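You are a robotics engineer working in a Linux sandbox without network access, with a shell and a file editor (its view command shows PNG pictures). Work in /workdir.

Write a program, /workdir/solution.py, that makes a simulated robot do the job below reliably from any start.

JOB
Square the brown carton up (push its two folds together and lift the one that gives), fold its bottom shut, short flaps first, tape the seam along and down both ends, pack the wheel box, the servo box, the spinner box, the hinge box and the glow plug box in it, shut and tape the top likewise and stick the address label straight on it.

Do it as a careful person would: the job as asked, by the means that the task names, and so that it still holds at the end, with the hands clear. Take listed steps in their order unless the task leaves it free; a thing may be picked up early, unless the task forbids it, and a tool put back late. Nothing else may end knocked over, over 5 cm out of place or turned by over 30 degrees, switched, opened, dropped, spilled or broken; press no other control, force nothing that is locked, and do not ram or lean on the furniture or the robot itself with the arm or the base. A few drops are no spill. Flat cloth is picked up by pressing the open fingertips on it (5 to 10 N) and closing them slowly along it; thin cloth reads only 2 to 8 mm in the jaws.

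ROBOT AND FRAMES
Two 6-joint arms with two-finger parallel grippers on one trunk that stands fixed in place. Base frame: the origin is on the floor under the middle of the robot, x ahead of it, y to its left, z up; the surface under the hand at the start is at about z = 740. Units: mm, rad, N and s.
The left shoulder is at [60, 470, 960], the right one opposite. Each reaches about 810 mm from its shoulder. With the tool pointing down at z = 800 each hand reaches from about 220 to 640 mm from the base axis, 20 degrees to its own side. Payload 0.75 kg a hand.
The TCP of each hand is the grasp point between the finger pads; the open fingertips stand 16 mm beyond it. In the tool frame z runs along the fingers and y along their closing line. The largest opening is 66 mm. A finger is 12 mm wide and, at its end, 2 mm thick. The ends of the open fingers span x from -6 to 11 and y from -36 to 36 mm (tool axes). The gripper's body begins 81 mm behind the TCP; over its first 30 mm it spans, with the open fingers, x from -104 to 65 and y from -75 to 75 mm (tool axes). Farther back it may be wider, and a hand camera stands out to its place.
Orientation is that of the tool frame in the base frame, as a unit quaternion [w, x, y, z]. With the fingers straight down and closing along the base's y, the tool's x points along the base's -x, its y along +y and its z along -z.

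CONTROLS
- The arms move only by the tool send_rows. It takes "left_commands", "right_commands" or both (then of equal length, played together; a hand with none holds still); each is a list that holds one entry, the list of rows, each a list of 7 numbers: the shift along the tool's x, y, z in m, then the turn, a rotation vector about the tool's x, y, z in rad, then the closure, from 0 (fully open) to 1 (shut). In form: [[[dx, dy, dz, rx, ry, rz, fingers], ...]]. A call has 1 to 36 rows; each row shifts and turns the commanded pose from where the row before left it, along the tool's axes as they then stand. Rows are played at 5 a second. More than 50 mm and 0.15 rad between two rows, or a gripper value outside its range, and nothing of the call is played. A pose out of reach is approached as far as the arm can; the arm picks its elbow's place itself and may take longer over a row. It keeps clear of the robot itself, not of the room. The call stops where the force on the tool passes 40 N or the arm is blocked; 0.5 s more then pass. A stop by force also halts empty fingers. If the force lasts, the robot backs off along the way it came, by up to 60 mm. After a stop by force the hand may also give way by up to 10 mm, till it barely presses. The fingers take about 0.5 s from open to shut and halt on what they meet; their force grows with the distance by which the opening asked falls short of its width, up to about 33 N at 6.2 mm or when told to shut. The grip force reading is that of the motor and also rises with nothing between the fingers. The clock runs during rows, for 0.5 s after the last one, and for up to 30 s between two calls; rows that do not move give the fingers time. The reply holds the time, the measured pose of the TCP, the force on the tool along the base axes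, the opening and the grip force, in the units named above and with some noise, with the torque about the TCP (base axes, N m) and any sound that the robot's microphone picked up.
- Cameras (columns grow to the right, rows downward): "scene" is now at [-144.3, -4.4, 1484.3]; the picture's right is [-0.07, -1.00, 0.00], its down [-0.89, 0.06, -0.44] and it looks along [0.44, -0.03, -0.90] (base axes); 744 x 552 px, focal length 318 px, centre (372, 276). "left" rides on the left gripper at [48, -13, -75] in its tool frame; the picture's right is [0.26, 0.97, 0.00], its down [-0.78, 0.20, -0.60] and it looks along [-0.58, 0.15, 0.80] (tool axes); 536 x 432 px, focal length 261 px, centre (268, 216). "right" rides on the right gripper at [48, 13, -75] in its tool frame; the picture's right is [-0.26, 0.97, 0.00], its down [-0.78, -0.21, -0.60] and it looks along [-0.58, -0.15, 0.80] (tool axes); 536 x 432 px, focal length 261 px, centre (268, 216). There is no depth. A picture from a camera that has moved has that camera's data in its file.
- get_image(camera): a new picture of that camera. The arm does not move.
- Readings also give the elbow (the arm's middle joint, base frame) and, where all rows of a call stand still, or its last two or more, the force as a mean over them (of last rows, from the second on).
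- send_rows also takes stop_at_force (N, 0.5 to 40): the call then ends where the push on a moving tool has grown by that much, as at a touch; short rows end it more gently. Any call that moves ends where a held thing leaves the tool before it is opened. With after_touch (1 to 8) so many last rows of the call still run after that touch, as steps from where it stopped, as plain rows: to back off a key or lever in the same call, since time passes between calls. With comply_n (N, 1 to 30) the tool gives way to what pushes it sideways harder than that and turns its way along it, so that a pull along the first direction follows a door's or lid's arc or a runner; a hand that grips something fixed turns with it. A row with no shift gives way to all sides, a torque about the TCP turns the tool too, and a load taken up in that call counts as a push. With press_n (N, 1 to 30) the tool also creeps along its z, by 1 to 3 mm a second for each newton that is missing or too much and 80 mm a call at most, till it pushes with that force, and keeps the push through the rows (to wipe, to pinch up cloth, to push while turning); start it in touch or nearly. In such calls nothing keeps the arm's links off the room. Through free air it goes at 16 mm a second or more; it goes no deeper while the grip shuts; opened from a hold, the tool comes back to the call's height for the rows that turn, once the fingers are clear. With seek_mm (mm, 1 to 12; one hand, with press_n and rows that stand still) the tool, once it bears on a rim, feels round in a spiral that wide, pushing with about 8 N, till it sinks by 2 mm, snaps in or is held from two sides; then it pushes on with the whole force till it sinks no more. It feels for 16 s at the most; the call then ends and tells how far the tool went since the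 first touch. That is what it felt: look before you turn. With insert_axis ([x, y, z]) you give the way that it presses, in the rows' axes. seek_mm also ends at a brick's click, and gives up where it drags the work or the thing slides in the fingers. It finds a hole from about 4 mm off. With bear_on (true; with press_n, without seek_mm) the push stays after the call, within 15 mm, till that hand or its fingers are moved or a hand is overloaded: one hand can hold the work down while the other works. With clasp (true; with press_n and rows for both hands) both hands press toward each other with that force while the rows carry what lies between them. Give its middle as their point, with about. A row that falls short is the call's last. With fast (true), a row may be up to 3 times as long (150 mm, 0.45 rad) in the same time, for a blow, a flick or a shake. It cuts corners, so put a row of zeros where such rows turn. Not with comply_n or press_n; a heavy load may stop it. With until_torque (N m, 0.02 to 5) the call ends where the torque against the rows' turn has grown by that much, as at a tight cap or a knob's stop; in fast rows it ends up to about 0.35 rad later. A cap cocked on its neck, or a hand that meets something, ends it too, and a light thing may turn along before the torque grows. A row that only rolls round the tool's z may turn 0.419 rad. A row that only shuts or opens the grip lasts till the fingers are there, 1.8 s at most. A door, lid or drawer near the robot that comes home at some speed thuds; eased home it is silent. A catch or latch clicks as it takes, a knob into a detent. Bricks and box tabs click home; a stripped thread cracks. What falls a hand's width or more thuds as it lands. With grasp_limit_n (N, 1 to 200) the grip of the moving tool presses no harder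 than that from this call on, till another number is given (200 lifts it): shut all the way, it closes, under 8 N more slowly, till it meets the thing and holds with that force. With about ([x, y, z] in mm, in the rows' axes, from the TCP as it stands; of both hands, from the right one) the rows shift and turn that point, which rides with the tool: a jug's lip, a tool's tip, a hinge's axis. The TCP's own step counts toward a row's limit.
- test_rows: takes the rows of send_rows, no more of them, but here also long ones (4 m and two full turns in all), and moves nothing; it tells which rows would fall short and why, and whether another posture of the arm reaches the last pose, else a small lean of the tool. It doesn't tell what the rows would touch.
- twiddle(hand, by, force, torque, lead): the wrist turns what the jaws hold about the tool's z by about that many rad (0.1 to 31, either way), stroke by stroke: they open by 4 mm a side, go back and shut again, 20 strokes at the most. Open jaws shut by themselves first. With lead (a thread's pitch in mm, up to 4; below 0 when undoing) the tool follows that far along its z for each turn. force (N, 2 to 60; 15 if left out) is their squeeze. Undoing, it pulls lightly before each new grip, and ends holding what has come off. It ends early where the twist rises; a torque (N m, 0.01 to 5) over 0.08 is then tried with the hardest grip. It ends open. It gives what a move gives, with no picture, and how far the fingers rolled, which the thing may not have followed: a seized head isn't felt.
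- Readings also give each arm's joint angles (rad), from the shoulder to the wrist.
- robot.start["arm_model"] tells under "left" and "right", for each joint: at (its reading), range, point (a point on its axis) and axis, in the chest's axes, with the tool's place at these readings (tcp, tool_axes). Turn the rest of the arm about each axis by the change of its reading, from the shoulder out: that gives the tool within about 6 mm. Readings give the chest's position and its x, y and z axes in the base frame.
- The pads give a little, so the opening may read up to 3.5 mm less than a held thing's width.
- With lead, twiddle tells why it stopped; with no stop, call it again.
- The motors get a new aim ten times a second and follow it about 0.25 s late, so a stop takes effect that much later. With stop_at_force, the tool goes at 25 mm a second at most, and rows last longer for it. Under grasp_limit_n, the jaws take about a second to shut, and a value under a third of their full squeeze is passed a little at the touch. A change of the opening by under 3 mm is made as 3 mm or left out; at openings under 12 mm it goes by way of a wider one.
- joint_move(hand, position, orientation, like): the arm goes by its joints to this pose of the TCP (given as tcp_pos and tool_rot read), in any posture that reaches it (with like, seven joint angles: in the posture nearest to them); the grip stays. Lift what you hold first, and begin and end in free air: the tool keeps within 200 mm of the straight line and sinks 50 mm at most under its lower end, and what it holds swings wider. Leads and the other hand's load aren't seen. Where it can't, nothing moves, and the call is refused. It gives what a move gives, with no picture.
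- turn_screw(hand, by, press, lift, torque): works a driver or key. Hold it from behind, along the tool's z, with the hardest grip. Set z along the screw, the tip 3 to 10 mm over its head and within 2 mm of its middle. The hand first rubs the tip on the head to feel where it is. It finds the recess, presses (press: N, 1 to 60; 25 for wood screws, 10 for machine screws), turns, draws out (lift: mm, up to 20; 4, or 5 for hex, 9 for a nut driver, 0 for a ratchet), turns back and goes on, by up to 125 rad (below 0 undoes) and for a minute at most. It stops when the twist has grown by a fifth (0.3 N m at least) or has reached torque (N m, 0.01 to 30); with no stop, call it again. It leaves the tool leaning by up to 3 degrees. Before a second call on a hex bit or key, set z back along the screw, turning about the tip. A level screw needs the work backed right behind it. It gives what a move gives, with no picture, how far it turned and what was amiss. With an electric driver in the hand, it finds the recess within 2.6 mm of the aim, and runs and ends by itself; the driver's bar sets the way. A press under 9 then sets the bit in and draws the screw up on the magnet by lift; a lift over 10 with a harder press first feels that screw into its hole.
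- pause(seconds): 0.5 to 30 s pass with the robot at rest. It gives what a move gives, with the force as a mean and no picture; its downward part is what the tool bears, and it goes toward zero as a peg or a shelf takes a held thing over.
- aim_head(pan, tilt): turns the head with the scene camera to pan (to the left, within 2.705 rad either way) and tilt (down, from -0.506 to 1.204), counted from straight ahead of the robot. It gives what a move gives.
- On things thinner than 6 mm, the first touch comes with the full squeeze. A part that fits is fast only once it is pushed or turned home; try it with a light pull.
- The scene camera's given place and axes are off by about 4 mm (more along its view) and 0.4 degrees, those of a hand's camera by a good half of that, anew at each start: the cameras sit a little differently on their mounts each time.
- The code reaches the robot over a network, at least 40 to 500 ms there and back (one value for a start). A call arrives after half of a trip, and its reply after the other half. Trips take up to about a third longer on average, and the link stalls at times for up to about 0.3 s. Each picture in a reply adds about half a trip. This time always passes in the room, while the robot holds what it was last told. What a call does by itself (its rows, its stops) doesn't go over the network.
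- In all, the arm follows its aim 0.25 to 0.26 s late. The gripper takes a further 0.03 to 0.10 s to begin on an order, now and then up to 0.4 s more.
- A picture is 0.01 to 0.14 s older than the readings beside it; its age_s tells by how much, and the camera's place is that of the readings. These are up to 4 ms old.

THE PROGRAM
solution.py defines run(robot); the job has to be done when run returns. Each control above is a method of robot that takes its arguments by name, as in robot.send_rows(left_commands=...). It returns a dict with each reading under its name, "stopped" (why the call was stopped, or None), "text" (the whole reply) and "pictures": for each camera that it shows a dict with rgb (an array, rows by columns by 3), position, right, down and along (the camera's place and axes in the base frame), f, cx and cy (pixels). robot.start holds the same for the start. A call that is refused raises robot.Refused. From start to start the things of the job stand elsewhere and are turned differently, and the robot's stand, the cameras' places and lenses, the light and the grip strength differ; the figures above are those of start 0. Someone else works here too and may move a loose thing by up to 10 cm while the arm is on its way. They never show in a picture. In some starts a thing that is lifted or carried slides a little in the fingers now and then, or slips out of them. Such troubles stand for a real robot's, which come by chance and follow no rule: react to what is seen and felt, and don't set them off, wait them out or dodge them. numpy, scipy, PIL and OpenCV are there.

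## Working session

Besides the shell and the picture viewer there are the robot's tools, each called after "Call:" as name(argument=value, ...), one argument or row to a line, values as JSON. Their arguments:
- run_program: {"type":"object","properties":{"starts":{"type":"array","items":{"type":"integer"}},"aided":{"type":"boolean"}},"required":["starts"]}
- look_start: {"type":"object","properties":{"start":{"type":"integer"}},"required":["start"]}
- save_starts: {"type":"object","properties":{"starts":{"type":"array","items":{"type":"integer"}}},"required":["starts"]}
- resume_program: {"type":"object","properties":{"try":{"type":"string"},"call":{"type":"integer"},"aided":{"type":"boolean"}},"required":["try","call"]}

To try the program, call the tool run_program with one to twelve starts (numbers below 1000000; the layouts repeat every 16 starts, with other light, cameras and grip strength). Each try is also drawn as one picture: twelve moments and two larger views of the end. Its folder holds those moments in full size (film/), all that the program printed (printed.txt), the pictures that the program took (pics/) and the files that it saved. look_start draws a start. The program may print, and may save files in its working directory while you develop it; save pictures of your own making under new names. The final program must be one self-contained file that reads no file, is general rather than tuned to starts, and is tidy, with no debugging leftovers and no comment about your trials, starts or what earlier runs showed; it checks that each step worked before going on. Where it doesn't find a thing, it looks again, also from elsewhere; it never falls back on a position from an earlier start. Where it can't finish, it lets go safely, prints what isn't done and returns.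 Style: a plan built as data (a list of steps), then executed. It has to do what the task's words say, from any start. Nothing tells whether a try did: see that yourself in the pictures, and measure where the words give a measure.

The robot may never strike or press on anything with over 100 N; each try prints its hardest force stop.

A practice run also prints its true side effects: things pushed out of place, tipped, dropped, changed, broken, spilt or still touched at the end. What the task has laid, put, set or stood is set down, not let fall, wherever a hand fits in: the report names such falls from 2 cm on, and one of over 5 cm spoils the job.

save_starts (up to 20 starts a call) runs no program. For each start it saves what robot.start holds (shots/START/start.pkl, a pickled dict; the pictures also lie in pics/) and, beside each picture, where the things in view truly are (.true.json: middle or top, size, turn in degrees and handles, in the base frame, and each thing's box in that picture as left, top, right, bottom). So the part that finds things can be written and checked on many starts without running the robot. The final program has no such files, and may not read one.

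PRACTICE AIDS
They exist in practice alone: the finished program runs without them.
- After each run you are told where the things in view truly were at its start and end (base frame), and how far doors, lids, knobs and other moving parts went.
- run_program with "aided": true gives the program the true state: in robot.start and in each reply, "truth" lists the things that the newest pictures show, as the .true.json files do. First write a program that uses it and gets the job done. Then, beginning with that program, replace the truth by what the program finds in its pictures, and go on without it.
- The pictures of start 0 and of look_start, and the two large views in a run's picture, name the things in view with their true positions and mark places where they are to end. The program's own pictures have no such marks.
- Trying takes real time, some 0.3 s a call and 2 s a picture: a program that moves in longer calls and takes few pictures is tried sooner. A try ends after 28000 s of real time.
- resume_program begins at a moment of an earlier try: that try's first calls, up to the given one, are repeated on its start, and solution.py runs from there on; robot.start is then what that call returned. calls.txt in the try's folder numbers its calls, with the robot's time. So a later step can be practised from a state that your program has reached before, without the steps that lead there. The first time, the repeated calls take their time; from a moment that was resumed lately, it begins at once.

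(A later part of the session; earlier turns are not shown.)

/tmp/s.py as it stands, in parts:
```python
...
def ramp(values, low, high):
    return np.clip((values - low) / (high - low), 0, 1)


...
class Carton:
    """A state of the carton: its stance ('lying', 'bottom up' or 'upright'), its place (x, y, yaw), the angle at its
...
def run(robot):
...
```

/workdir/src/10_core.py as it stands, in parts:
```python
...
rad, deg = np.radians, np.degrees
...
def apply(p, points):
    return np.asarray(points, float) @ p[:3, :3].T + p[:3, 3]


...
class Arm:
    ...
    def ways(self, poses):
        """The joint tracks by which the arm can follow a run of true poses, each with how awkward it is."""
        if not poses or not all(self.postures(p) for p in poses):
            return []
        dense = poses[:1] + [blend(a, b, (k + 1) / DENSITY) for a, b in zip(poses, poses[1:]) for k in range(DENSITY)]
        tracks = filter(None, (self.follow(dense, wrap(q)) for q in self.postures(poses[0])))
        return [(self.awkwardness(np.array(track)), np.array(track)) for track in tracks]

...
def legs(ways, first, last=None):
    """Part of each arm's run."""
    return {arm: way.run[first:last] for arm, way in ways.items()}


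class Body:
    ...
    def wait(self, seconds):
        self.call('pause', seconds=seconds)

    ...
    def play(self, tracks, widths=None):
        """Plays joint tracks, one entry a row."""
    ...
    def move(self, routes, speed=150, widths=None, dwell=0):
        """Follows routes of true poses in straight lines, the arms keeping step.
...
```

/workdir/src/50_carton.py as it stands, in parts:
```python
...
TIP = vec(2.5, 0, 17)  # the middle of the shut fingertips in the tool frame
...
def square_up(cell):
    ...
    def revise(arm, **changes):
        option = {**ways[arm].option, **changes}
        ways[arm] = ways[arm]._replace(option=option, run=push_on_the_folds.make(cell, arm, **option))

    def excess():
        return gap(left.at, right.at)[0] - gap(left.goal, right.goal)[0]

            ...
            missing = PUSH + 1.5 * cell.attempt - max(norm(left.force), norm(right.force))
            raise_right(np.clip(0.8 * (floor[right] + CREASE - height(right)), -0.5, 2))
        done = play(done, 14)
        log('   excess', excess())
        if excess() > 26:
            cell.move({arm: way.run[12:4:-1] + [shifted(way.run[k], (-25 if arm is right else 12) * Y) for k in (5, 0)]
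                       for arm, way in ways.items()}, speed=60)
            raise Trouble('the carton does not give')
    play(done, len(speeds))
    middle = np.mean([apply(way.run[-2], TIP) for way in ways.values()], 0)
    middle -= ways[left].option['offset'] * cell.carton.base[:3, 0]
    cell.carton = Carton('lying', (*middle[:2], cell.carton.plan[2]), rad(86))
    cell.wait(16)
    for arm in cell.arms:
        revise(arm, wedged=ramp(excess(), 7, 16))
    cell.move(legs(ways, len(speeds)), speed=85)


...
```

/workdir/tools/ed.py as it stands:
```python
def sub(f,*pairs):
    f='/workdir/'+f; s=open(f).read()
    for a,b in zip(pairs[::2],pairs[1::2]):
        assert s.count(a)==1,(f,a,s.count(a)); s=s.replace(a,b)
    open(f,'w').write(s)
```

```bash
cd /workdir; cat > /tmp/e.py <<'EOF'
exec(open('/workdir/tools/ed.py').read())
sub('src/50_carton.py', """    play(done, len(speeds))
    middle = np.mean([apply(way.run[-2], TIP) for way in ways.values()], 0)
    middle -= ways[left].option['offset'] * cell.carton.base[:3, 0]
    cell.carton = Carton('lying', (*middle[:2], cell.carton.plan[2]), rad(86))
    cell.wait(16)
    for arm in cell.arms:
        revise(arm, wedged=ramp(excess(), 7, 16))
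    cell.move(legs(ways, len(speeds)), speed=85)
""", """    play(done, len(speeds))
    cell.wait(16)
    for arm in cell.arms:
        revise(arm, wedged=ramp(excess(), 7, 16))
    middle = np.mean([apply(way.run[-2], TIP) for way in ways.values()], 0)
    middle -= ways[left].option['offset'] * cell.carton.base[:3, 0]
    cell.carton = Carton('lying', (*middle[:2], cell.carton.plan[2]), rad(86))
    cell.move(legs(ways, len(speeds)), speed=85)
""")
EOF
python3 /tmp/e.py; cat src/10_core.py
```

```text
from collections import namedtuple
from copy import copy
from itertools import product

import cv2
import numpy as np
from scipy.optimize import least_squares
from scipy.spatial import cKDTree
from scipy.spatial.transform import Rotation

# Lengths are in mm, angles in rad unless a name or call says degrees. A pose is a 4x4 matrix.

PI = np.pi
X, Y, Z = np.eye(3)
rad, deg = np.radians, np.degrees
norm = np.linalg.norm

BENCH = 740.0


class Trouble(Exception):
    """A step cannot be carried out or has not worked."""


class Mishap(Trouble):
    """The same, with the hands among the things, so that they have to go back the way they came."""


class Slip(Trouble):
    """What a hand held has left its fingers, and may now lie where the hand came from."""


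# ---------------------------------------------------------------- geometry

def vec(*values):
    return np.array(values, float)


def unit(v):
    return np.asarray(v, float) / norm(v)


def wrap(angle, period=2 * PI):
    return (angle + period / 2) % period - period / 2


def rot(turn):
    return cv2.Rodrigues(np.asarray(turn, float))[0]


def rot_x(a):
    c, s = np.cos(a), np.sin(a)
    return np.array([[1, 0, 0], [0, c, -s], [0, s, c]])


def rot_y(a):
    c, s = np.cos(a), np.sin(a)
    return np.array([[c, 0, s], [0, 1, 0], [-s, 0, c]])


def rot_z(a):
    c, s = np.cos(a), np.sin(a)
    return np.array([[c, -s, 0], [s, c, 0], [0, 0, 1]])


def turn_of(matrix):
    return Rotation.from_matrix(matrix[:3, :3]).as_rotvec()


def pose(place=(0, 0, 0), axes=np.eye(3)):
    result = np.eye(4)
    result[:3, :3], result[:3, 3] = axes, place
    return result


def inverse(p):
    return pose(-p[:3, :3].T @ p[:3, 3], p[:3, :3].T)


def apply(p, points):
    return np.asarray(points, float) @ p[:3, :3].T + p[:3, 3]


def shifted(p, by):
    return pose(p[:3, 3] + by, p[:3, :3])


def turned(p, turn, about):
    return pose(about, rot(turn)) @ pose(-np.asarray(about, float)) @ p


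def blend(a, b, share):
    return pose(a[:3, 3] + share * (b[:3, 3] - a[:3, 3]), a[:3, :3] @ rot(share * turn_of(inverse(a) @ b)))


def gap(a, b):
    """Distance and angle between two poses."""
    return norm(a[:3, 3] - b[:3, 3]), norm(turn_of(inverse(a) @ b))


def between(keys, parts=4):
    """Rows of numbers in even steps from each key row to the next."""
    keys = np.array(keys, float)
    return [keys[0]] + [a + (b - a) * (k + 1) / parts for a, b in zip(keys, keys[1:]) for k in range(parts)]


def heading(angle):
    return vec(np.cos(angle), np.sin(angle), 0)


def yaw_of(v):
    return np.arctan2(v[1], v[0])


def tool_axes(along, x=None, y=None):
    """Tool axes with the fingers along a direction, and its x or its y as near as can be to a given one."""
    z = unit(along)
    x = unit(np.cross(y, z)) if x is None else unit(x - z * (x @ z))
    return np.column_stack([x, np.cross(z, x), z])


def tool_at(point, axes, tip=(0, 0, 0)):
    """The tool pose that puts a point of the tool (given in its own frame) at a point in the room."""
    return pose(point - axes @ np.asarray(tip, float), axes)


def spins(angles, axis):
    """Rotation matrices about one base axis, for an array of angles."""
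    i, j = (axis + 1) % 3, (axis + 2) % 3
    m = np.zeros(angles.shape + (3, 3))
    m[..., axis, axis], m[..., i, i], m[..., j, j] = 1, np.cos(angles), np.cos(angles)
    m[..., j, i], m[..., i, j] = np.sin(angles), -np.sin(angles)
    return m


def box_distance(frame, half, points):
    """Signed distance of points from a box."""
    beyond = np.abs(apply(inverse(frame), points)) - half
    return norm(np.maximum(beyond, 0), axis=-1) + np.minimum(beyond.max(-1), 0)


def block(low, high, frame=np.eye(4)):
    """A box as its frame and half sizes, from two opposite corners in some frame."""
    return frame @ pose((vec(*high) + low) / 2), (vec(*high) - low) / 2


# ---------------------------------------------------------------- one arm

STAND = block((-420, -900, 0), (178, 900, 833))
UPPER_ARM, FOREARM, HAND = vec(59.55, 0, 300), 300.0, 199.75
JOINT_LOW = vec(-3.054, -1.815, 0.035, -3.054, -1.832, -3.054)
JOINT_HIGH = vec(3.054, 1.221, 3.106, 3.054, 2.199, 3.054)
FULL_OPENING = 66.0
DENSITY = 3  # joint vectors in a planned track for each pose of its run


def hand_balls(width):
    """Balls (x, y, z, radius in the tool frame) that cover a hand."""
    fingers = [(2, side * (width / 2 + out), z, radius) for side in (1, -1)
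               for out, z, radius in ((1, 11, 9), (5, -8, 14), (10, -33, 20), (14, -61, 27))]
    rail = [(x, y, -96, 25) for x in (-12, 17) for y in (-57, -19, 19, 57)]
    cameras = [(-82, 0, -112, 40), (-45, 0, -120, 26), (48, 0, -85, 28)]
    return np.array(fingers + rail + cameras + [(0, 0, z, 42) for z in (-135, -170, -200)], float)


class Arm:
    """Kinematics, calibration and friction model of one arm. Joint vectors are as the motors read them."""

    def __init__(self, side, start):
        self.side = side
        self.sign = 1 if side == 'right' else -1
        self.shoulder = vec(*start['arm_model'][side]['point'][1]) + vec(*start['chest position']).round()
        self.errors = np.zeros(18)  # joint zeros (6), base shift and turn (6), camera shift and turn (6)
        self.take(start)
        self.restart()
        self.closure = 0.0
        self.hold(None)

    def take(self, reply):
        w, x, y, z = reply[self.side + '_tool_rot']
        self.read_pose = pose(reply[self.side + '_tcp_pos'], Rotation.from_quat([x, y, z, w]).as_matrix())
        self.joints = np.delete(reply[self.side + '_joint angles'], 2)
        self.width, self.force = reply[self.side + '_width'], vec(*reply[self.side + '_ft_force'])

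    def hold(self, name, grasp=np.eye(4), balls=(), way_back=()):
        """Notes what the hand carries: the tool's pose and covering balls (x, y, z, radius) in the thing's frame,
        and the poses by which it is put back, the last of them after the fingers have opened."""
        self.held, self.grasp, self.load, self.way_back = name, grasp, np.reshape(balls, (-1, 4)), list(way_back)
        self.girth = self.width

    def restart(self):
        """The commanded pose has become the measured one."""
        self.commanded = self.read_pose.copy()
        self.aim = self.joints.copy()
        self.lean = np.zeros(6)
        self.trim = np.zeros(6)

    def chain(self, q):
        """Elbow, wrist and tool pose of the ideal arm."""
        s = self.sign
        upper = rot_z(s * q[0]) @ rot_y(q[1])
        fore = upper @ rot_y(q[2])
        elbow = self.shoulder + upper @ UPPER_ARM
        wrist = elbow + FOREARM * fore[:, 2]
        axes = fore @ rot_z(s * q[3]) @ rot_y(q[4]) @ rot_z(s * q[5])
        return elbow, wrist, pose(wrist + HAND * axes[:, 2], axes)

    def ideal(self, q):
        return self.chain(q)[2]

    def balls(self, q, width=None):
        """Centres and radii of balls that cover the arm and its load, for an array of joint vectors."""
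        q, s = q + self.errors[:6], self.sign
        upper = spins(s * q[..., 0], 2) @ spins(q[..., 1], 1)
        fore = upper @ spins(q[..., 2], 1)
        axes = fore @ spins(s * q[..., 3], 2) @ spins(q[..., 4], 1) @ spins(s * q[..., 5], 2)
        above = self.shoulder + vec(0.5, 0.75, 1)[:, None] * (upper @ UPPER_ARM)[..., None, :]
        links = above[..., -1:, :] + np.linspace(60, FOREARM, 5)[:, None] * fore[..., None, :, 2]
        load = np.c_[apply(inverse(self.grasp), self.load[:, :3]), self.load[:, 3]]
        hand = np.vstack([hand_balls(self.width if width is None else width), load])
        held = links[..., -1:, :] + (hand[:, :3] + HAND * Z) @ np.swapaxes(axes, -1, -2)
        centres = apply(self.base_error(self.errors), np.concatenate([above, links, held], -2))
        return centres, np.r_[[48] * 3, [40] * 5, hand[:, 3]]

    def base_error(self, errors):
        return shifted(turned(np.eye(4), errors[9:12], self.shoulder), errors[6:9])

    def true(self, q, errors=None):
        errors = self.errors if errors is None else errors
        return self.base_error(errors) @ self.ideal(q + errors[:6])

    @property
    def at(self):
        """Where the tool truly is."""
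        return self.true(self.joints) @ inverse(self.ideal(self.joints)) @ self.read_pose

    @property
    def goal(self):
        """Where the tool is meant to be."""
        return self.true(self.aim)

    def outward(self, p):
        """The level direction from the shoulder to a pose."""
        return heading(yaw_of(p[:3, 3] - self.shoulder))

    def postures(self, target):
        """The joint vectors (wrist bent one way or the other) that put the tool at a true pose."""
        p, s = inverse(self.base_error(self.errors)) @ target, self.sign
        w = p[:3, 3] - HAND * p[:3, 2] - self.shoulder
        upper = norm(UPPER_ARM)
        cosine = (w @ w - upper ** 2 - FOREARM ** 2) / (2 * upper * FOREARM)
        if abs(cosine) > 0.995:
            return []
        bend, kink = np.arccos(cosine), np.arctan2(UPPER_ARM[0], UPPER_ARM[2])
        slope = np.arctan2(np.hypot(w[0], w[1]), w[2])
        lift = slope - np.arctan2(FOREARM * np.sin(bend), upper + FOREARM * np.cos(bend)) - kink
        m = (rot_z(yaw_of(w)) @ rot_y(lift + bend + kink)).T @ p[:3, :3]
        return [vec(s * yaw_of(w), lift, bend + kink, s * np.arctan2(k * m[1, 2], k * m[0, 2]),
                    k * np.arccos(np.clip(m[2, 2], -1, 1)), s * np.arctan2(k * m[2, 1], -k * m[2, 0]))
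                - self.errors[:6] for k in (1, -1)]

    @staticmethod
    def slack(q):
        return min((q - JOINT_LOW).min(), (JOINT_HIGH - q).min())

    def follow(self, poses, q=None):
        """The joints along a run of true poses, or None where the arm cannot follow it."""
        q, track = self.aim if q is None else q, []
        for p in poses:
            options = [q + wrap(option - q) for option in self.postures(p)]
            if not options:
                return None
            q = min(options, key=lambda option: np.abs(option - q).sum())
            if self.slack(q) < 0.02:
                return None
            track.append(q)
        return track

    def ways(self, poses):
        """The joint tracks by which the arm can follow a run of true poses, each with how awkward it is."""
        if not poses or not all(self.postures(p) for p in poses):
            return []
        dense = poses[:1] + [blend(a, b, (k + 1) / DENSITY) for a, b in zip(poses, poses[1:]) for k in range(DENSITY)]
        tracks = filter(None, (self.follow(dense, wrap(q)) for q in self.postures(poses[0])))
        return [(self.awkwardness(np.array(track)), np.array(track)) for track in tracks]

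    def awkwardness(self, track):
        travel = np.abs(np.diff(track, axis=0, prepend=[self.aim])).sum()
        cramped, straight = 0.25 - self.slack(track), 0.35 - np.abs(track[:, 4]).min()
        stretched = 0.55 - track[:, 2].min()
        return 0.3 * travel + 30 * max(0, cramped) + 30 * max(0, straight) + 15 * max(0, stretched)

    def command_for(self, q):
        """Aims at these joints; returns the joints to command, given that each trails by its friction."""
        self.lean = np.clip(self.lean + (q - self.aim) / 0.0015, -1, 1)
        self.aim = q
        reach = norm((self.chain(q)[1] - self.shoulder)[:2])
        rising = vec(-3, 2, 0, -3, -2, -4)
        falling = vec(2, 18 + 0.048 * reach, 15, 4, 4.5, 2)
        lag = (rising + falling + self.lean * (rising - falling)) / 2000
        return np.clip(q - lag - self.trim, JOINT_LOW + 0.004, JOINT_HIGH - 0.004)


# ---------------------------------------------------------------- both arms and the head

ROW_TIME, ROWS_PER_CALL = 0.2, 36
MARGIN = 25.0


def closure_for(width):
    return float(np.clip(1 - width / FULL_OPENING, 0, 1))


def choices(**values):
    """All combinations of some named values, each with a handicap that grows the later its values are listed."""
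    combinations = product(*(enumerate(listed) for listed in values.values()))
    table = [(sum(rank for rank, _ in combination), dict(zip(values, (value for _, value in combination))))
             for combination in combinations]
    return sorted(table, key=lambda entry: entry[0])


# Something that one hand does, or two in step. make(cell, arm, **option) gives a hand's run of poses; two hands take
# the same of the shared options. On their way the hands keep clear of all that they are not meant to touch.
Motion = namedtuple('Motion', 'make sides width touched shared options')
# One way for an arm to make a motion: the option taken, its run of poses, its joint track and what it costs.
Way = namedtuple('Way', 'option run track cost')
BOTH = 'left right'


def motion(sides, width, touched=('carton',), shared=choices(), **options):
    return lambda make: Motion(make, sides.split(), width, touched, shared, choices(**options))


def legs(ways, first, last=None):
    """Part of each arm's run."""
    return {arm: way.run[first:last] for arm, way in ways.items()}


class Body:
    """Moves the arms to true poses."""

    def __init__(self, robot):
        self.robot = robot
        self.left, self.right = Arm('left', robot.start), Arm('right', robot.start)
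        self.arms = (self.left, self.right)
        self.heard = ''
        self.trail = []  # each arm's joints and closure, row by row, since the hands were last in free air

    def surroundings(self):
        return {'bench': block((-500, -1500, 0), (1300, 1500, BENCH - 20)), 'own stand': STAND,
                'own head': block((-320, -150, 1380), (-60, 150, 1600))}

    def obstacles(self, *touched):
        """Everything known that the hands have to keep clear of, as boxes by name."""
        return {name: box for name, box in self.surroundings().items() if name not in touched}

    def other(self, arm):
        return self.left if arm is self.right else self.right

    def call(self, control, **arguments):
        try:
            reply = getattr(self.robot, control)(**arguments)
        except self.robot.Refused as refusal:
            raise Trouble(f'{control} was refused: {refusal}')
        self.heard = reply.get('heard') or ''
        if 'left_tcp_pos' in reply:
            for arm in self.arms:
                arm.take(reply)
        return reply

    def wait(self, seconds):
        self.call('pause', seconds=seconds)

    def go_by_joints(self, arm, q):
        target = arm.ideal(q)
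        x, y, z, w = Rotation.from_matrix(target[:3, :3]).as_quat().tolist()
        reply = self.call('joint_move', hand=arm.side, position=target[:3, 3].tolist(), orientation=[w, x, y, z],
                          like=np.insert(q, 2, 0).tolist())
        arm.restart()
        self.trail = []
        if reply['stopped']:
            raise Trouble(f"the {arm.side} arm was stopped: {reply['stopped']}")
        arm.commanded = target

    def anchor(self, arm):
        """Makes the commanded pose known again, with the hand in free air."""
        self.go_by_joints(arm, arm.joints - vec(0, 0.015, 0.005, 0, 0, 0))

    def play(self, tracks, widths=None):
        """Plays joint tracks, one entry a row."""
        count = max(len(track) for track in tracks.values())
        tracks = {arm: list(track) + [track[-1]] * (count - len(track)) for arm, track in tracks.items()}
        poses, closures, strides, before = {}, {}, [], {arm: (arm.aim, arm.closure) for arm in self.arms}
        for arm, track in tracks.items():
            strides.append(np.abs(np.diff(track, axis=0, prepend=[arm.aim])).max(1))
            poses[arm] = [arm.commanded] + [arm.ideal(arm.command_for(q)) for q in track]
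            width = (widths or {}).get(arm)
            closures[arm] = ([arm.closure] * count if width is None else
                             [closure_for(w) for w in np.broadcast_to(width, count)])
        trail = [before] + [{**before, **{arm: (tracks[arm][i], closures[arm][i]) for arm in tracks}} for i in range(count)]
        rows = {arm: [] for arm in tracks}
        for i in range(count):
            steps = [gap(p[i], p[i + 1]) for p in poses.values()]
            parts = int(max(*(max(d / 49, a / 0.147) for d, a in steps), np.max(strides, 0)[i] / 0.28)) + 1
            for arm, p in poses.items():
                for k in range(parts):
                    step = inverse(blend(p[i], p[i + 1], k / parts)) @ blend(p[i], p[i + 1], (k + 1) / parts)
                    rows[arm].append([*(step[:3, 3] / 1000).tolist(), *turn_of(step).tolist(), closures[arm][i]])
        for first in range(0, len(rows[arm]), ROWS_PER_CALL):
            commands = {arm.side + '_commands': [rows[arm][first:first + ROWS_PER_CALL]] for arm in tracks}
            reply = self.call('send_rows', **commands)
            for arm in tracks:
                arm.closure = commands[arm.side + '_commands'][0][-1][6]
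            stop = reply['stopped'] or next((key for key in reply if 'out of reach' in key), None)
            if stop:
                for arm in tracks:
                    arm.restart()
                reached = np.argmin([sum(norm(row[arm][0] - arm.joints) for arm in tracks) for row in trail])
                self.trail += trail[:reached + 1]
                if 'left the tool' not in stop:
                    raise Mishap(f'a move was cut short: {stop}')
                (self.left if 'left hand' in stop else self.right).hold(None)
                raise Slip(f'a move was cut short: {stop}')
        self.trail += trail
        for arm in tracks:
            arm.commanded = poses[arm][-1]

    def retrace(self):
        """Undoes what the hands, fingers and all, have done since they were last in free air."""
        trail = self.trail[::-1]
        for arm in self.arms:
            self.anchor(arm)
        if trail:
            self.play({arm: [row[arm][0] for row in trail] for arm in self.arms},
                      {arm: [FULL_OPENING * (1 - row[arm][1]) for row in trail] for arm in self.arms})
        for arm in self.arms:
            if arm.closure < 1:
                arm.hold(None)

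    def withdraw(self):
        """Opens empty hands a little and draws them straight back; then takes both up, as far as there is room."""
        for arm in self.arms:
            self.anchor(arm)
        self.grip({arm: max(arm.width, 20) for arm in self.arms if not arm.held})
        for arm in self.arms:
            for length, height in product([0] if arm.held else (60, 30, 0), (400, 280, 200, 120)):
                back = shifted(arm.goal, -length * arm.goal[:3, 2])
                route = [back, shifted(back, max(0, BENCH + height - back[2, 3]) * Z)]
                track = arm.follow(route)
                if track and min(self.gaps(arm, np.array(track), None, self.obstacles('carton'), ()).values()) > -12:
                    self.move({arm: route}, speed=100)
                    break

    def move(self, routes, speed=150, widths=None, dwell=0):
        """Follows routes of true poses in straight lines, the arms keeping step.
        The speed, and a hand's width, is one number or one for each pose of the route."""
        routes = {arm: [arm.goal] + (route if isinstance(route, list) else [route]) for arm, route in routes.items()}
        poses, done = {arm: [] for arm in routes}, []
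        count = max(len(route) for route in routes.values()) - 1
        for i, pace in enumerate(np.broadcast_to(speed, count)):
            ends = {arm: (route[min(i, len(route) - 1)], route[min(i + 1, len(route) - 1)])
                    for arm, route in routes.items()}
            time = max(max(d / pace, a / 0.65) for d, a in (gap(*leg) for leg in ends.values()))
            shares = np.linspace(0, 1, max(1, int(np.ceil(time / ROW_TIME - 0.05))) + 1)[1:]
            done += list(i + shares)
            for arm, leg in ends.items():
                poses[arm] += [blend(*leg, share) for share in shares]
        tracks = {arm: arm.follow(poses[arm]) for arm in routes}
        for arm, track in tracks.items():
            if track is None:
                raise Mishap(f'the {arm.side} arm cannot reach {routes[arm][-1][:3, 3].round()}')
        widths = {arm: np.interp(done + done[-1:] * dwell, 1 + np.arange(np.size(w)), np.ravel(w))
                  for arm, w in (widths or {}).items()}
        self.play({arm: track + [track[-1]] * dwell for arm, track in tracks.items()}, widths)

    def grip(self, widths, rows=4):
        self.play({arm: [arm.aim] * rows for arm in widths}, widths)

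    def settle(self, *arms, within=1.2, tries=2):
        """Works off what is left between where the hands are and where they are meant to be."""
        for _ in range(tries):
            off = [arm for arm in arms if gap(arm.at, arm.goal)[0] > within]
            if not off:
                return
            for arm in off:
                miss = arm.joints - arm.aim
                moved = np.abs(miss) > 0.0012
                same_way = moved & (np.sign(-miss) == np.sign(arm.lean))
                arm.trim = np.clip(arm.trim + np.where(same_way, miss, 0), -0.06, 0.06)
                arm.lean = np.where(moved, np.sign(-miss), arm.lean)
            self.play({arm: [arm.aim] * 2 for arm in off})

    def gaps(self, arm, track, width, obstacles, others):
        """How near an arm's track comes to each obstacle, and to the other arm on its track."""
        centres, radii = arm.balls(track, width)
        gaps = {name: (box_distance(*box, centres) - radii).min() for name, box in obstacles.items()}
        if len(others):
            far_centres, far_radii = self.other(arm).balls(np.array(others), width)
            spans = norm(centres[::3, :, None] - far_centres[::3, None], axis=-1) - radii[:, None] - far_radii
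            gaps['other arm'] = spans.min()
        return gaps

    def best_way(self, arm, make, options, width, obstacles, others=()):
        """Of the runs that the options give, the one that suits the arm best and leaves it most room."""
        best = None
        for handicap, option in options:
            if best and handicap + 1 > best.cost:
                break
            run = make(self, arm, **option)
            for awkwardness, track in arm.ways(run):
                gaps = vec(*self.gaps(arm, track, width, obstacles, others).values())
                cost = handicap + awkwardness + 0.4 * np.maximum(0, 12 - gaps).sum()
                if gaps.min() > -12 and (best is None or cost < best.cost):
                    best = Way(option, run, track, cost)
        return best

    def weigh(self, action, **details):
        """The least cost at which a motion can be made, and each arm's way in it."""
        arms, obstacles = [getattr(self, side) for side in action.sides], self.obstacles(*action.touched)
        least, best = np.inf, None
        for handicap, common in action.shared:
            if handicap + 2 > least:
                break
            ways, others = {}, [self.other(arms[0]).aim] if len(arms) == 1 and 'other arm' not in action.touched else ()
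            for arm in arms:
                options = [(rank, {**option, **common, **details}) for rank, option in action.options]
                way = self.best_way(arm, action.make, options, action.width, obstacles, others)
                if not way:
                    break
                ways[arm], others = way, way.track
            cost = handicap + sum(way.cost for way in ways.values())
            if len(ways) == len(arms) and cost < least:
                least, best = cost, ways
        return least, best

    def choose(self, action, **details):
        ways = self.weigh(action, **details)[1]
        if not ways:
            raise Trouble(f'no way is found for the {action.make.__name__.replace("_", " ")}')
        return ways

    def supposing(self, **changes):
        """A copy to plan with, in which some things are otherwise."""
        supposed = copy(self)
        vars(supposed).update(changes)
        return supposed

    def visit(self, targets, widths=None):
        """Swings each hand that can get there to the best of some poses. Returns the arms that went."""
        ways = {arm: self.best_way(arm, lambda *_, target: [target], choices(target=poses), None, self.obstacles())
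                for arm, poses in targets.items()}
        ways = {arm: way for arm, way in ways.items() if way}
        if ways:
            self.trail = []
            self.swing(ways, widths)
        return list(ways)

    def pinch(self, name, widths, tolerance):
        """Shuts hands on a thing, of which each is to find a known width between its fingers."""
        self.grip(dict.fromkeys(widths, 0))
        if any(abs(arm.width - width) > tolerance for arm, width in widths.items()):
            raise Mishap(f'the fingers have missed the {name}')

    def make_sure_of(self, arm):
        """Checks, in free air, that a hand still has what it took."""
        name = arm.held
        if arm.width < arm.girth - 6:
            arm.hold(None)
            raise Trouble(f'the {name} has slipped out of the fingers')

    def put_back(self, arm):
        """Sets down what a hand holds where it was taken from."""
        route, ways = arm.way_back, arm.ways(arm.way_back)
        if not ways:
            raise Trouble(f'no way is found to put the {arm.held} back')
        cost, track = min(ways, key=lambda way: way[0])
        self.trail = []
        self.swing({arm: Way(None, route, track, cost)})
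        self.move({arm: route[1:-1]}, speed=np.linspace(160, 90, len(route) - 2), dwell=1)
        self.grip({arm: arm.girth + 18})
        arm.hold(None)
        self.move({arm: route[-1]})

    def detour(self, arm, end, others):
        """A short, smooth curve of joint vectors to the end that keeps clear of everything known."""
        boxes = [*self.obstacles().values(), block((-500, -1500, 0), (1300, 1500, BENCH + 55))]
        far_centres, far_radii = self.other(arm).balls(np.array(others))
        far = cKDTree(far_centres.reshape(-1, 3))

        def clearance(q):
            centres, radii = arm.balls(q)
            spans, which = far.query(centres, distance_upper_bound=150)
            gaps = [spans - np.take(far_radii, which, mode='wrap')] + [box_distance(*box, centres) for box in boxes]
            return np.stack([(each - radii).min(-1) for each in gaps], -1)

        s = np.linspace(0, 1, 33)[:, None]
        straight = arm.aim + s * (end - arm.aim)
        bumps = np.hstack([3 * s * (1 - s) ** 2, 3 * s ** 2 * (1 - s)])
        first, last = clearance(straight[[0, -1]])
        rise = min(150, 0.5 * norm(arm.balls(end)[0] - arm.balls(arm.aim)[0], axis=1).mean())
        wanted = np.minimum(MARGIN, np.minimum(first + rise * s, last + rise * (1 - s)))

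        def judge(bends):
            curves = straight + bumps @ bends
            short = np.maximum(0, wanted - clearance(curves)).max(-1)
            beyond = np.maximum(0, np.maximum(JOINT_LOW + 0.02 - curves, curves - JOINT_HIGH + 0.02))
            length = norm(np.diff(curves, axis=1) * (2, 2, 1.5, 1, 1, 1), axis=2).sum(1)
            return length + 0.04 * short.sum(1) + 0.1 * short.max(1) + 50 * beyond.sum((1, 2)), short.max(1)

        dice = np.random.default_rng(0)
        best = np.zeros((2, 6))
        for spread in (0.3, 0.7, 1.2):
            if judge(best[None])[1][0] < 6:
                return straight + bumps @ best
            middle, scatter = np.tile(vec(0, -0.3, -0.1, 0, 0, 0), (2, 1)), np.full((2, 6), spread)
            for _ in range(8):
                bends = np.concatenate([[best], middle + scatter * dice.normal(size=(31, 2, 6))])
                elite = bends[np.argsort(judge(bends)[0])[:6]]
                best, middle, scatter = elite[0], elite.mean(0), 0.5 * scatter + 0.5 * elite.std(0)
        if judge(best[None])[1][0] > MARGIN - 6:
            raise Trouble(f'the {arm.side} arm finds no free way to {arm.true(end)[:3, 3].round()}')
        return straight + bumps @ best

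    def swing(self, ways, widths=None, speed=240, turning=0.7):
        """Goes through free air to where each arm's way begins. Empty hands open to their widths meanwhile."""
        tracks, widths = {}, {arm: width for arm, width in (widths or {}).items() if not arm.held}
        for arm, way in ways.items():
            other = self.other(arm)
            others = tracks.get(other, [other.aim, ways[other].track[0] if other in ways else other.aim])
            curve = self.detour(arm, way.track[0], others)
            poses = [arm.ideal(q) for q in curve]
            steps = np.array([gap(a, b) for a, b in zip(poses, poses[1:])]) / (speed, turning)
            times = np.maximum(steps.max(1), np.abs(np.diff(curve, axis=0)).max(1) / (1.7 * turning))
            clock = np.r_[0, np.cumsum(times + 1e-6)]
            ticks = np.linspace(0, clock[-1], int(np.ceil(clock[-1] / ROW_TIME)) + 1)
            tracks[arm] = np.column_stack([np.interp(ticks, clock, joint) for joint in curve.T])
        for arm, track in tracks.items():
            straight = np.flatnonzero(np.abs(track[:, 4]) < 0.25)
            if len(straight) and track[:, 4].min() < 0 < track[:, 4].max():
                # Rows cannot lead a wrist through its straight position, so the robot's joint move does that stretch.
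                self.play({arm: track[:straight[0] + 1]}, widths)
                self.go_by_joints(arm, track[straight[-1]])
                tracks[arm] = track[straight[-1]:]
        self.play({arm: track[min(1, len(track) - 1):] for arm, track in tracks.items()}, widths)
        for arm in ways:
            if np.abs(arm.joints - arm.aim).max() > 0.3:
                self.go_by_joints(arm, arm.aim)
```

```bash
cd /workdir; cat src/40_cell.py src/90_plan.py; cat tools/dryall
```

```text
# ---------------------------------------------------------------- the robot with what it knows of the bench

HEAD_PAN, HEAD_TILT = -0.1, 0.9

# From where (x, y, z) a hand's camera looks at which point (x, y) of the mat, y toward the arm's own side, and
# the camera's roll in degrees. They differ so that every joint's zero shows.
OUTLOOKS = [(-110, 150, 290, 30, 50, -160), (-180, 330, 310, -90, 200, -140), (-40, 340, 230, -90, 90, -70),
            (-170, 190, 240, -10, 80, -50), (-130, 190, 280, -40, 190, 50), (-110, 120, 300, -50, 30, 80),
            (-170, 350, 270, 10, 200, 70), (-30, 380, 280, 10, 30, 120)]


class Cell(Body):
    """Looks for the things of the job and remembers where they are."""

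    def __init__(self, robot):
        super().__init__(robot)
        self.mounts = {arm: View(robot.start['pictures'][arm.side], arm).mount for arm in self.arms}
        self.head_errors = np.zeros(6)
        self.greys = {}
        self.doubtful = self.mat = self.carton = self.gun = self.gun_place = self.label = self.label_on_top = None
        self.boxes = {}  # those on the bench: frame and size as they lie
        self.attempt = 0  # how often the present step has failed

    @property
    def taping_place(self):
        """Where the right arm can run the gun over the carton, clear of the leaflet and of the bench's front edge."""
        return vec(np.clip(380, self.mat[0, 3] - 85, self.mat[0, 3] - 20), -92, rad(140))

    @property
    def packing_place(self):
        """Where the left arm can reach all over the carton's floor."""
        x, shoulder = np.clip(355, self.mat[0, 3] - 85, self.mat[0, 3] - 20), self.left.shoulder
        return vec(x, shoulder[1] - np.sqrt(540 ** 2 - (x - shoulder[0]) ** 2), rad(67))

    def leaflet(self, thickness):
        return block((0, -210, 0), (thickness, 210, 320), self.mat @ pose((LEAFLET_FOOT, 20, 0), rot_y(0.42)))

    def surroundings(self):
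        known = super().surroundings()
        if self.mat is not None:
            known['leaflet'] = self.leaflet(80)
            known['wall'] = block((275, -1500, 0), (600, 1500, 1500), self.mat)
            known['side table'] = block((-400, -1400, 0), (300, -660, 110), self.mat)
        if self.carton:
            known['carton'] = self.carton.bounds
        if self.gun is not None and self.right.held != 'tape gun':
            known['gun handle'] = block((-58, -12, -GUN_HEIGHT), (80, 12, 18), self.gun)
            known['gun head'] = block((76, -46, -GUN_HEIGHT), (250, 82, 27), self.gun)
        if self.label is not None:
            known['feeder'] = block(FEEDER[0, 0], FEEDER[0, -1], self.label)
            known['label'] = block(-LABEL_HALF - Z, LABEL_HALF + Z, self.label)
        for name, (frame, lie) in self.boxes.items():
            if name != self.left.held:
                known[name] = block(lie * (-0.5, -0.5, 0), lie * (0.5, 0.5, 1), frame)
        return known

    def look(self, arm=None):
        """A view from an arm's camera, or from the head."""
        camera, self.trail = arm.side if arm else 'scene', []
        picture = self.call('get_image', camera=camera)['pictures'][camera]
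        centres, radii = zip(*(each.balls(each.joints) for each in self.arms))
        view = View(picture, arm, (np.vstack(centres), np.concatenate(radii)))
        if self.mat is not None:
            view.screens = (STAND, self.leaflet(20))
        if not arm:
            view.pose = view.placed(self.head_errors)
            view.doubtful = view.doubtful if self.doubtful is None else self.doubtful
        return view.balance(self.greys[camera]) if camera in self.greys else view

    def camera_at(self, arm, eye, target, roll):
        """The tool pose from which the hand's camera looks at a target."""
        return pose(eye, tool_axes(target - eye, y=heading(roll))) @ inverse(self.mounts[arm])

    def park(self, *arms):
        """Takes empty hands up and to the sides, out of the head's view of the bench."""
        spots = {arm: [pose((330, -arm.sign * 420, 1080), tool_axes(-Z, x=x)) for x in (-X, arm.sign * Y, X)]
                 for arm in arms or self.arms if not arm.held and gap(arm.goal, pose((330, -arm.sign * 420, 1080)))[0] > 5}
        self.visit(spots)

    def hands_are_clear(self):
        return all(not arm.held and min(self.gaps(arm, arm.joints[None], None, self.obstacles(), ()).values()) > 30
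                   for arm in self.arms)

    def find(self, name, finder, arm, near):
        """What a finder makes of the head's view; failing that, with the hands out of the way; failing that, of an
        arm's views from several sides of a point."""
        def views():
            yield self.look()
            self.park()
            yield self.look()
            toward = yaw_of(arm.shoulder - near)
            for turn in (0, 0.8, -0.8):
                eye = near + 130 * heading(toward + turn) + 300 * Z
                if not arm.held and self.visit({arm: [self.camera_at(arm, eye, near, toward + turn + roll)
                                                      for roll in (PI, 2, -2, 0)]}, {arm: FULL_OPENING}):
                    yield self.look(arm)

        for view in views():
            found = finder(view)
            if found is not None:
                return found
        raise Trouble(f'the {name} is not to be seen')

    def see_carton(self, *others):
        """Finds the carton, which is about as it is taken to be, or in one of some other states."""
        self.carton = self.find('carton', lambda view: find_carton(view, (self.carton, *others)),
                                self.right, self.carton.base[:3, 3])
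        return self.carton

    def carton_stays(self):
        """Whether the carton is still where it was last seen; if not, it is found again."""
        seen = self.carton.fitted(self.look())
        distance, angle = gap(seen.frame, self.carton.frame)
        if seen.support > 0.55 and distance < 7 and angle < 0.07:
            return True
        self.park()
        self.see_carton()
        return False

    def box_in(self, view, name, region):
        if self.carton:
            view.doubtful = np.maximum(view.doubtful, view.covered_by(self.carton.shape, 3))
        return find_box(view, name, region, self.mat)

    def see_box(self, name, view=None):
        region = self.mat @ pose((60, 200, 0)), (260, 420)
        self.boxes[name] = (view and self.box_in(view, name, region)) or self.find(
            name, lambda seen: self.box_in(seen, name, region), self.left, apply(self.mat, (0, 380, 0)))

    def see_gun(self):
        def anywhere(view):
            found = (find_gun(view, (self.mat @ pose((60, y, 0)), (230, 170))) for y in (-440, -600, -250, -60))
            return next((frame for frame in found if frame is not None), None)

        self.gun = self.find('tape gun', anywhere, self.right, apply(self.mat, (90, -440, 0)))

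    def see_label(self):
        region = self.mat @ pose((120, -320, 0)), (170, 100)
        self.label = self.find('label', lambda view: find_label(view, region), self.right, region[0][:3, 3])

    def approach(self, action, stays=None, **details):
        """Swings to the start of the best ways and looks whether the thing to be handled (the carton, unless another
        look is given) stays where it was. Plans anew if not. Returns the ways, with their runs brought up to date."""
        for _ in range(3):
            ways, self.trail = self.choose(action, **details), []
            self.swing(ways, dict.fromkeys(ways, action.width))
            if (stays or self.carton_stays)():
                if any(gap(arm.goal, way.run[0])[0] > 30 for arm, way in ways.items()):
                    self.swing(ways, dict.fromkeys(ways, action.width))
                ways = {arm: way._replace(run=action.make(self, arm, **way.option)) for arm, way in ways.items()}
                if all(arm.ways(way.run) for arm, way in ways.items()):
                    return ways
        raise Trouble(f'the {action.touched[0]} keeps turning up elsewhere')


def survey(cell):
    """Finds the mat and the flat carton, and calibrates the cameras and arms by them."""
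    for arm in cell.arms:
        cell.anchor(arm)
    cell.call('aim_head', pan=HEAD_PAN, tilt=HEAD_TILT)
    cell.park()
    scene = cell.look()
    cell.greys['scene'] = bench_grey([scene])
    cell.mat = find_mat(scene.balance(cell.greys['scene']))
    cell.carton = Carton('lying', plan_of(cell.mat), FLAT)
    if cell.carton.sought(scene).support < 0.5:
        raise Trouble('the flat carton is not to be seen')
    cell.carton = cell.carton.sought(scene)
    views = []
    for x, y, z, to_x, to_y, roll in OUTLOOKS:
        x = max(x, 235 - cell.mat[0, 3])  # nearer than that, a hand would meet its own shoulder
        spots = {arm: [cell.camera_at(arm, apply(cell.mat, (x, -arm.sign * y, z)),
                                      apply(cell.mat, (to_x, -arm.sign * to_y, 0)), -arm.sign * rad(roll))]
                 for arm in cell.arms}
        views += [cell.look(arm) for arm in cell.visit(spots)]
    for arm in cell.arms:
        cell.greys[arm.side] = bench_grey([view for view in views if view.arm is arm])
    views = [scene] + [view.balance(cell.greys[view.arm.side]) for view in views]
    cell.mat, errors, agreeing = calibrate(views, cell.mat, cell.carton.plan)
    if agreeing['scene'] < 80 or min(agreeing[arm.side] for arm in cell.arms) < 400:
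        raise Trouble('the cameras do not agree on the mat')
    cell.head_errors = errors['scene']
    for arm in cell.arms:
        arm.errors = errors[arm.side]
    cell.park()


def find_things(cell):
    """Finds the things of the job, and notes what else looks like card to the head."""
    scene = cell.look()
    cell.see_carton()
    for name in BOXES:
        cell.see_box(name, scene)
    cell.see_gun()
    cell.gun_place = cell.gun
    cell.see_label()
    drawings = (cardlike(scene) > 0.3) & (scene.covered_by(cell.carton.shape, 4) == 0)
    drawings &= scene.covered_by(apply(cell.leaflet(20)[0], SIGNS * cell.leaflet(20)[1])[None]) > 0
    cell.doubtful = np.float32(cv2.dilate(np.uint8(drawings), np.ones((7, 7), np.uint8)))
# ---------------------------------------------------------------- the plan

Step = namedtuple('Step', 'name act check details needed', defaults=[(), True])
TRIES = 4


def closing(end, deepest, hold):
    return [Step(f'fold the short {end} flaps', fold_short_flaps, short_flaps_are_in, (deepest, hold)),
            Step(f'fold the long {end} flaps', fold_long_flaps, long_flaps_are_in),
            Step(f'take the tape gun for the {end}', take_gun, holds_gun),
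            Step(f'tape the {end}', tape_seam, is_taped),
            Step(f'put the tape gun back after the {end}', return_gun, gun_is_back, needed=False),
            Step(f"make sure of the {end} tape's hidden end", mend_tape, hidden_end_is_taped)]


PLAN = [Step('survey the bench', survey, lambda cell: cell.head_errors.any()),
        Step('find the things', find_things, lambda cell: cell.doubtful is not None),
        Step('make room for the carton', make_room, has_room),
        Step('square the carton up', square_up, is_squared),
        Step('stand it bottom up', stand_up, is_stood_up),
        *closing('bottom', 172, 6),
        Step('turn the carton over', turn_over, is_upright),
        Step('spread its long flaps', spread_long_flaps, long_flaps_are_out),
        *(Step(f'pack the {name}', pack, is_packed, (name,)) for name in SLOTS),
        Step('bring the carton back for taping', bring_to_taping, is_at_taping),
        *closing('top', 155, 20),
        Step('take the label', take_label, holds_label),
        Step('stick it on', stick_label, label_is_on),
        Step('take the hands clear', Cell.park, Cell.hands_are_clear)]


def carry_out(cell, step):
    """Does a step and checks it, a few times if need be. Returns what was amiss in the end, or None."""
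    for cell.attempt in range(TRIES):
        amiss = 'it has not worked'
        try:
            try:
                step.act(cell, *step.details)
            except Trouble as trouble:
                amiss = str(trouble)
                if isinstance(trouble, Mishap):
                    cell.retrace()
                elif isinstance(trouble, Slip):
                    cell.withdraw()
            if step.check(cell, *step.details):
                return None
        except Trouble as trouble:
            amiss = str(trouble)
    return amiss


def let_go(cell):
    """Puts back what the hands hold and takes them clear, as far as that can be done."""
    for arm in cell.arms:
        try:
            if arm.held:
                cell.put_back(arm)
            cell.park(arm)
        except Trouble as trouble:
            print(f'The {arm.side} hand could not be taken clear: {trouble}.')


def run(robot):
    cell = Cell(robot)
    for number, step in enumerate(PLAN):
        amiss = carry_out(cell, step)
        if amiss:
            let_go(cell)
            print(f'Could not {step.name}: {amiss}.')
        if amiss and (step.needed or any(arm.held for arm in cell.arms)):
            print('Not done:', '; '.join(step.name for step in PLAN[number:]))
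            return
#!/bin/bash
cd /workdir/tools; (python3 dry.py 0 1 2 3 4 5 6 7 > /tmp/a.txt 2>&1 &  python3 dry.py 8 9 10 11 12 13 14 15 > /tmp/b.txt 2>&1; wait); cat /tmp/a.txt /tmp/b.txt | grep -v 'joint_move\|deepest\|close\|touch\|excess\|shut\|work_with_the_gun' | sed 's/  */ /g; s/, name: .*} cost/} cost/' | cut -c1-190
```

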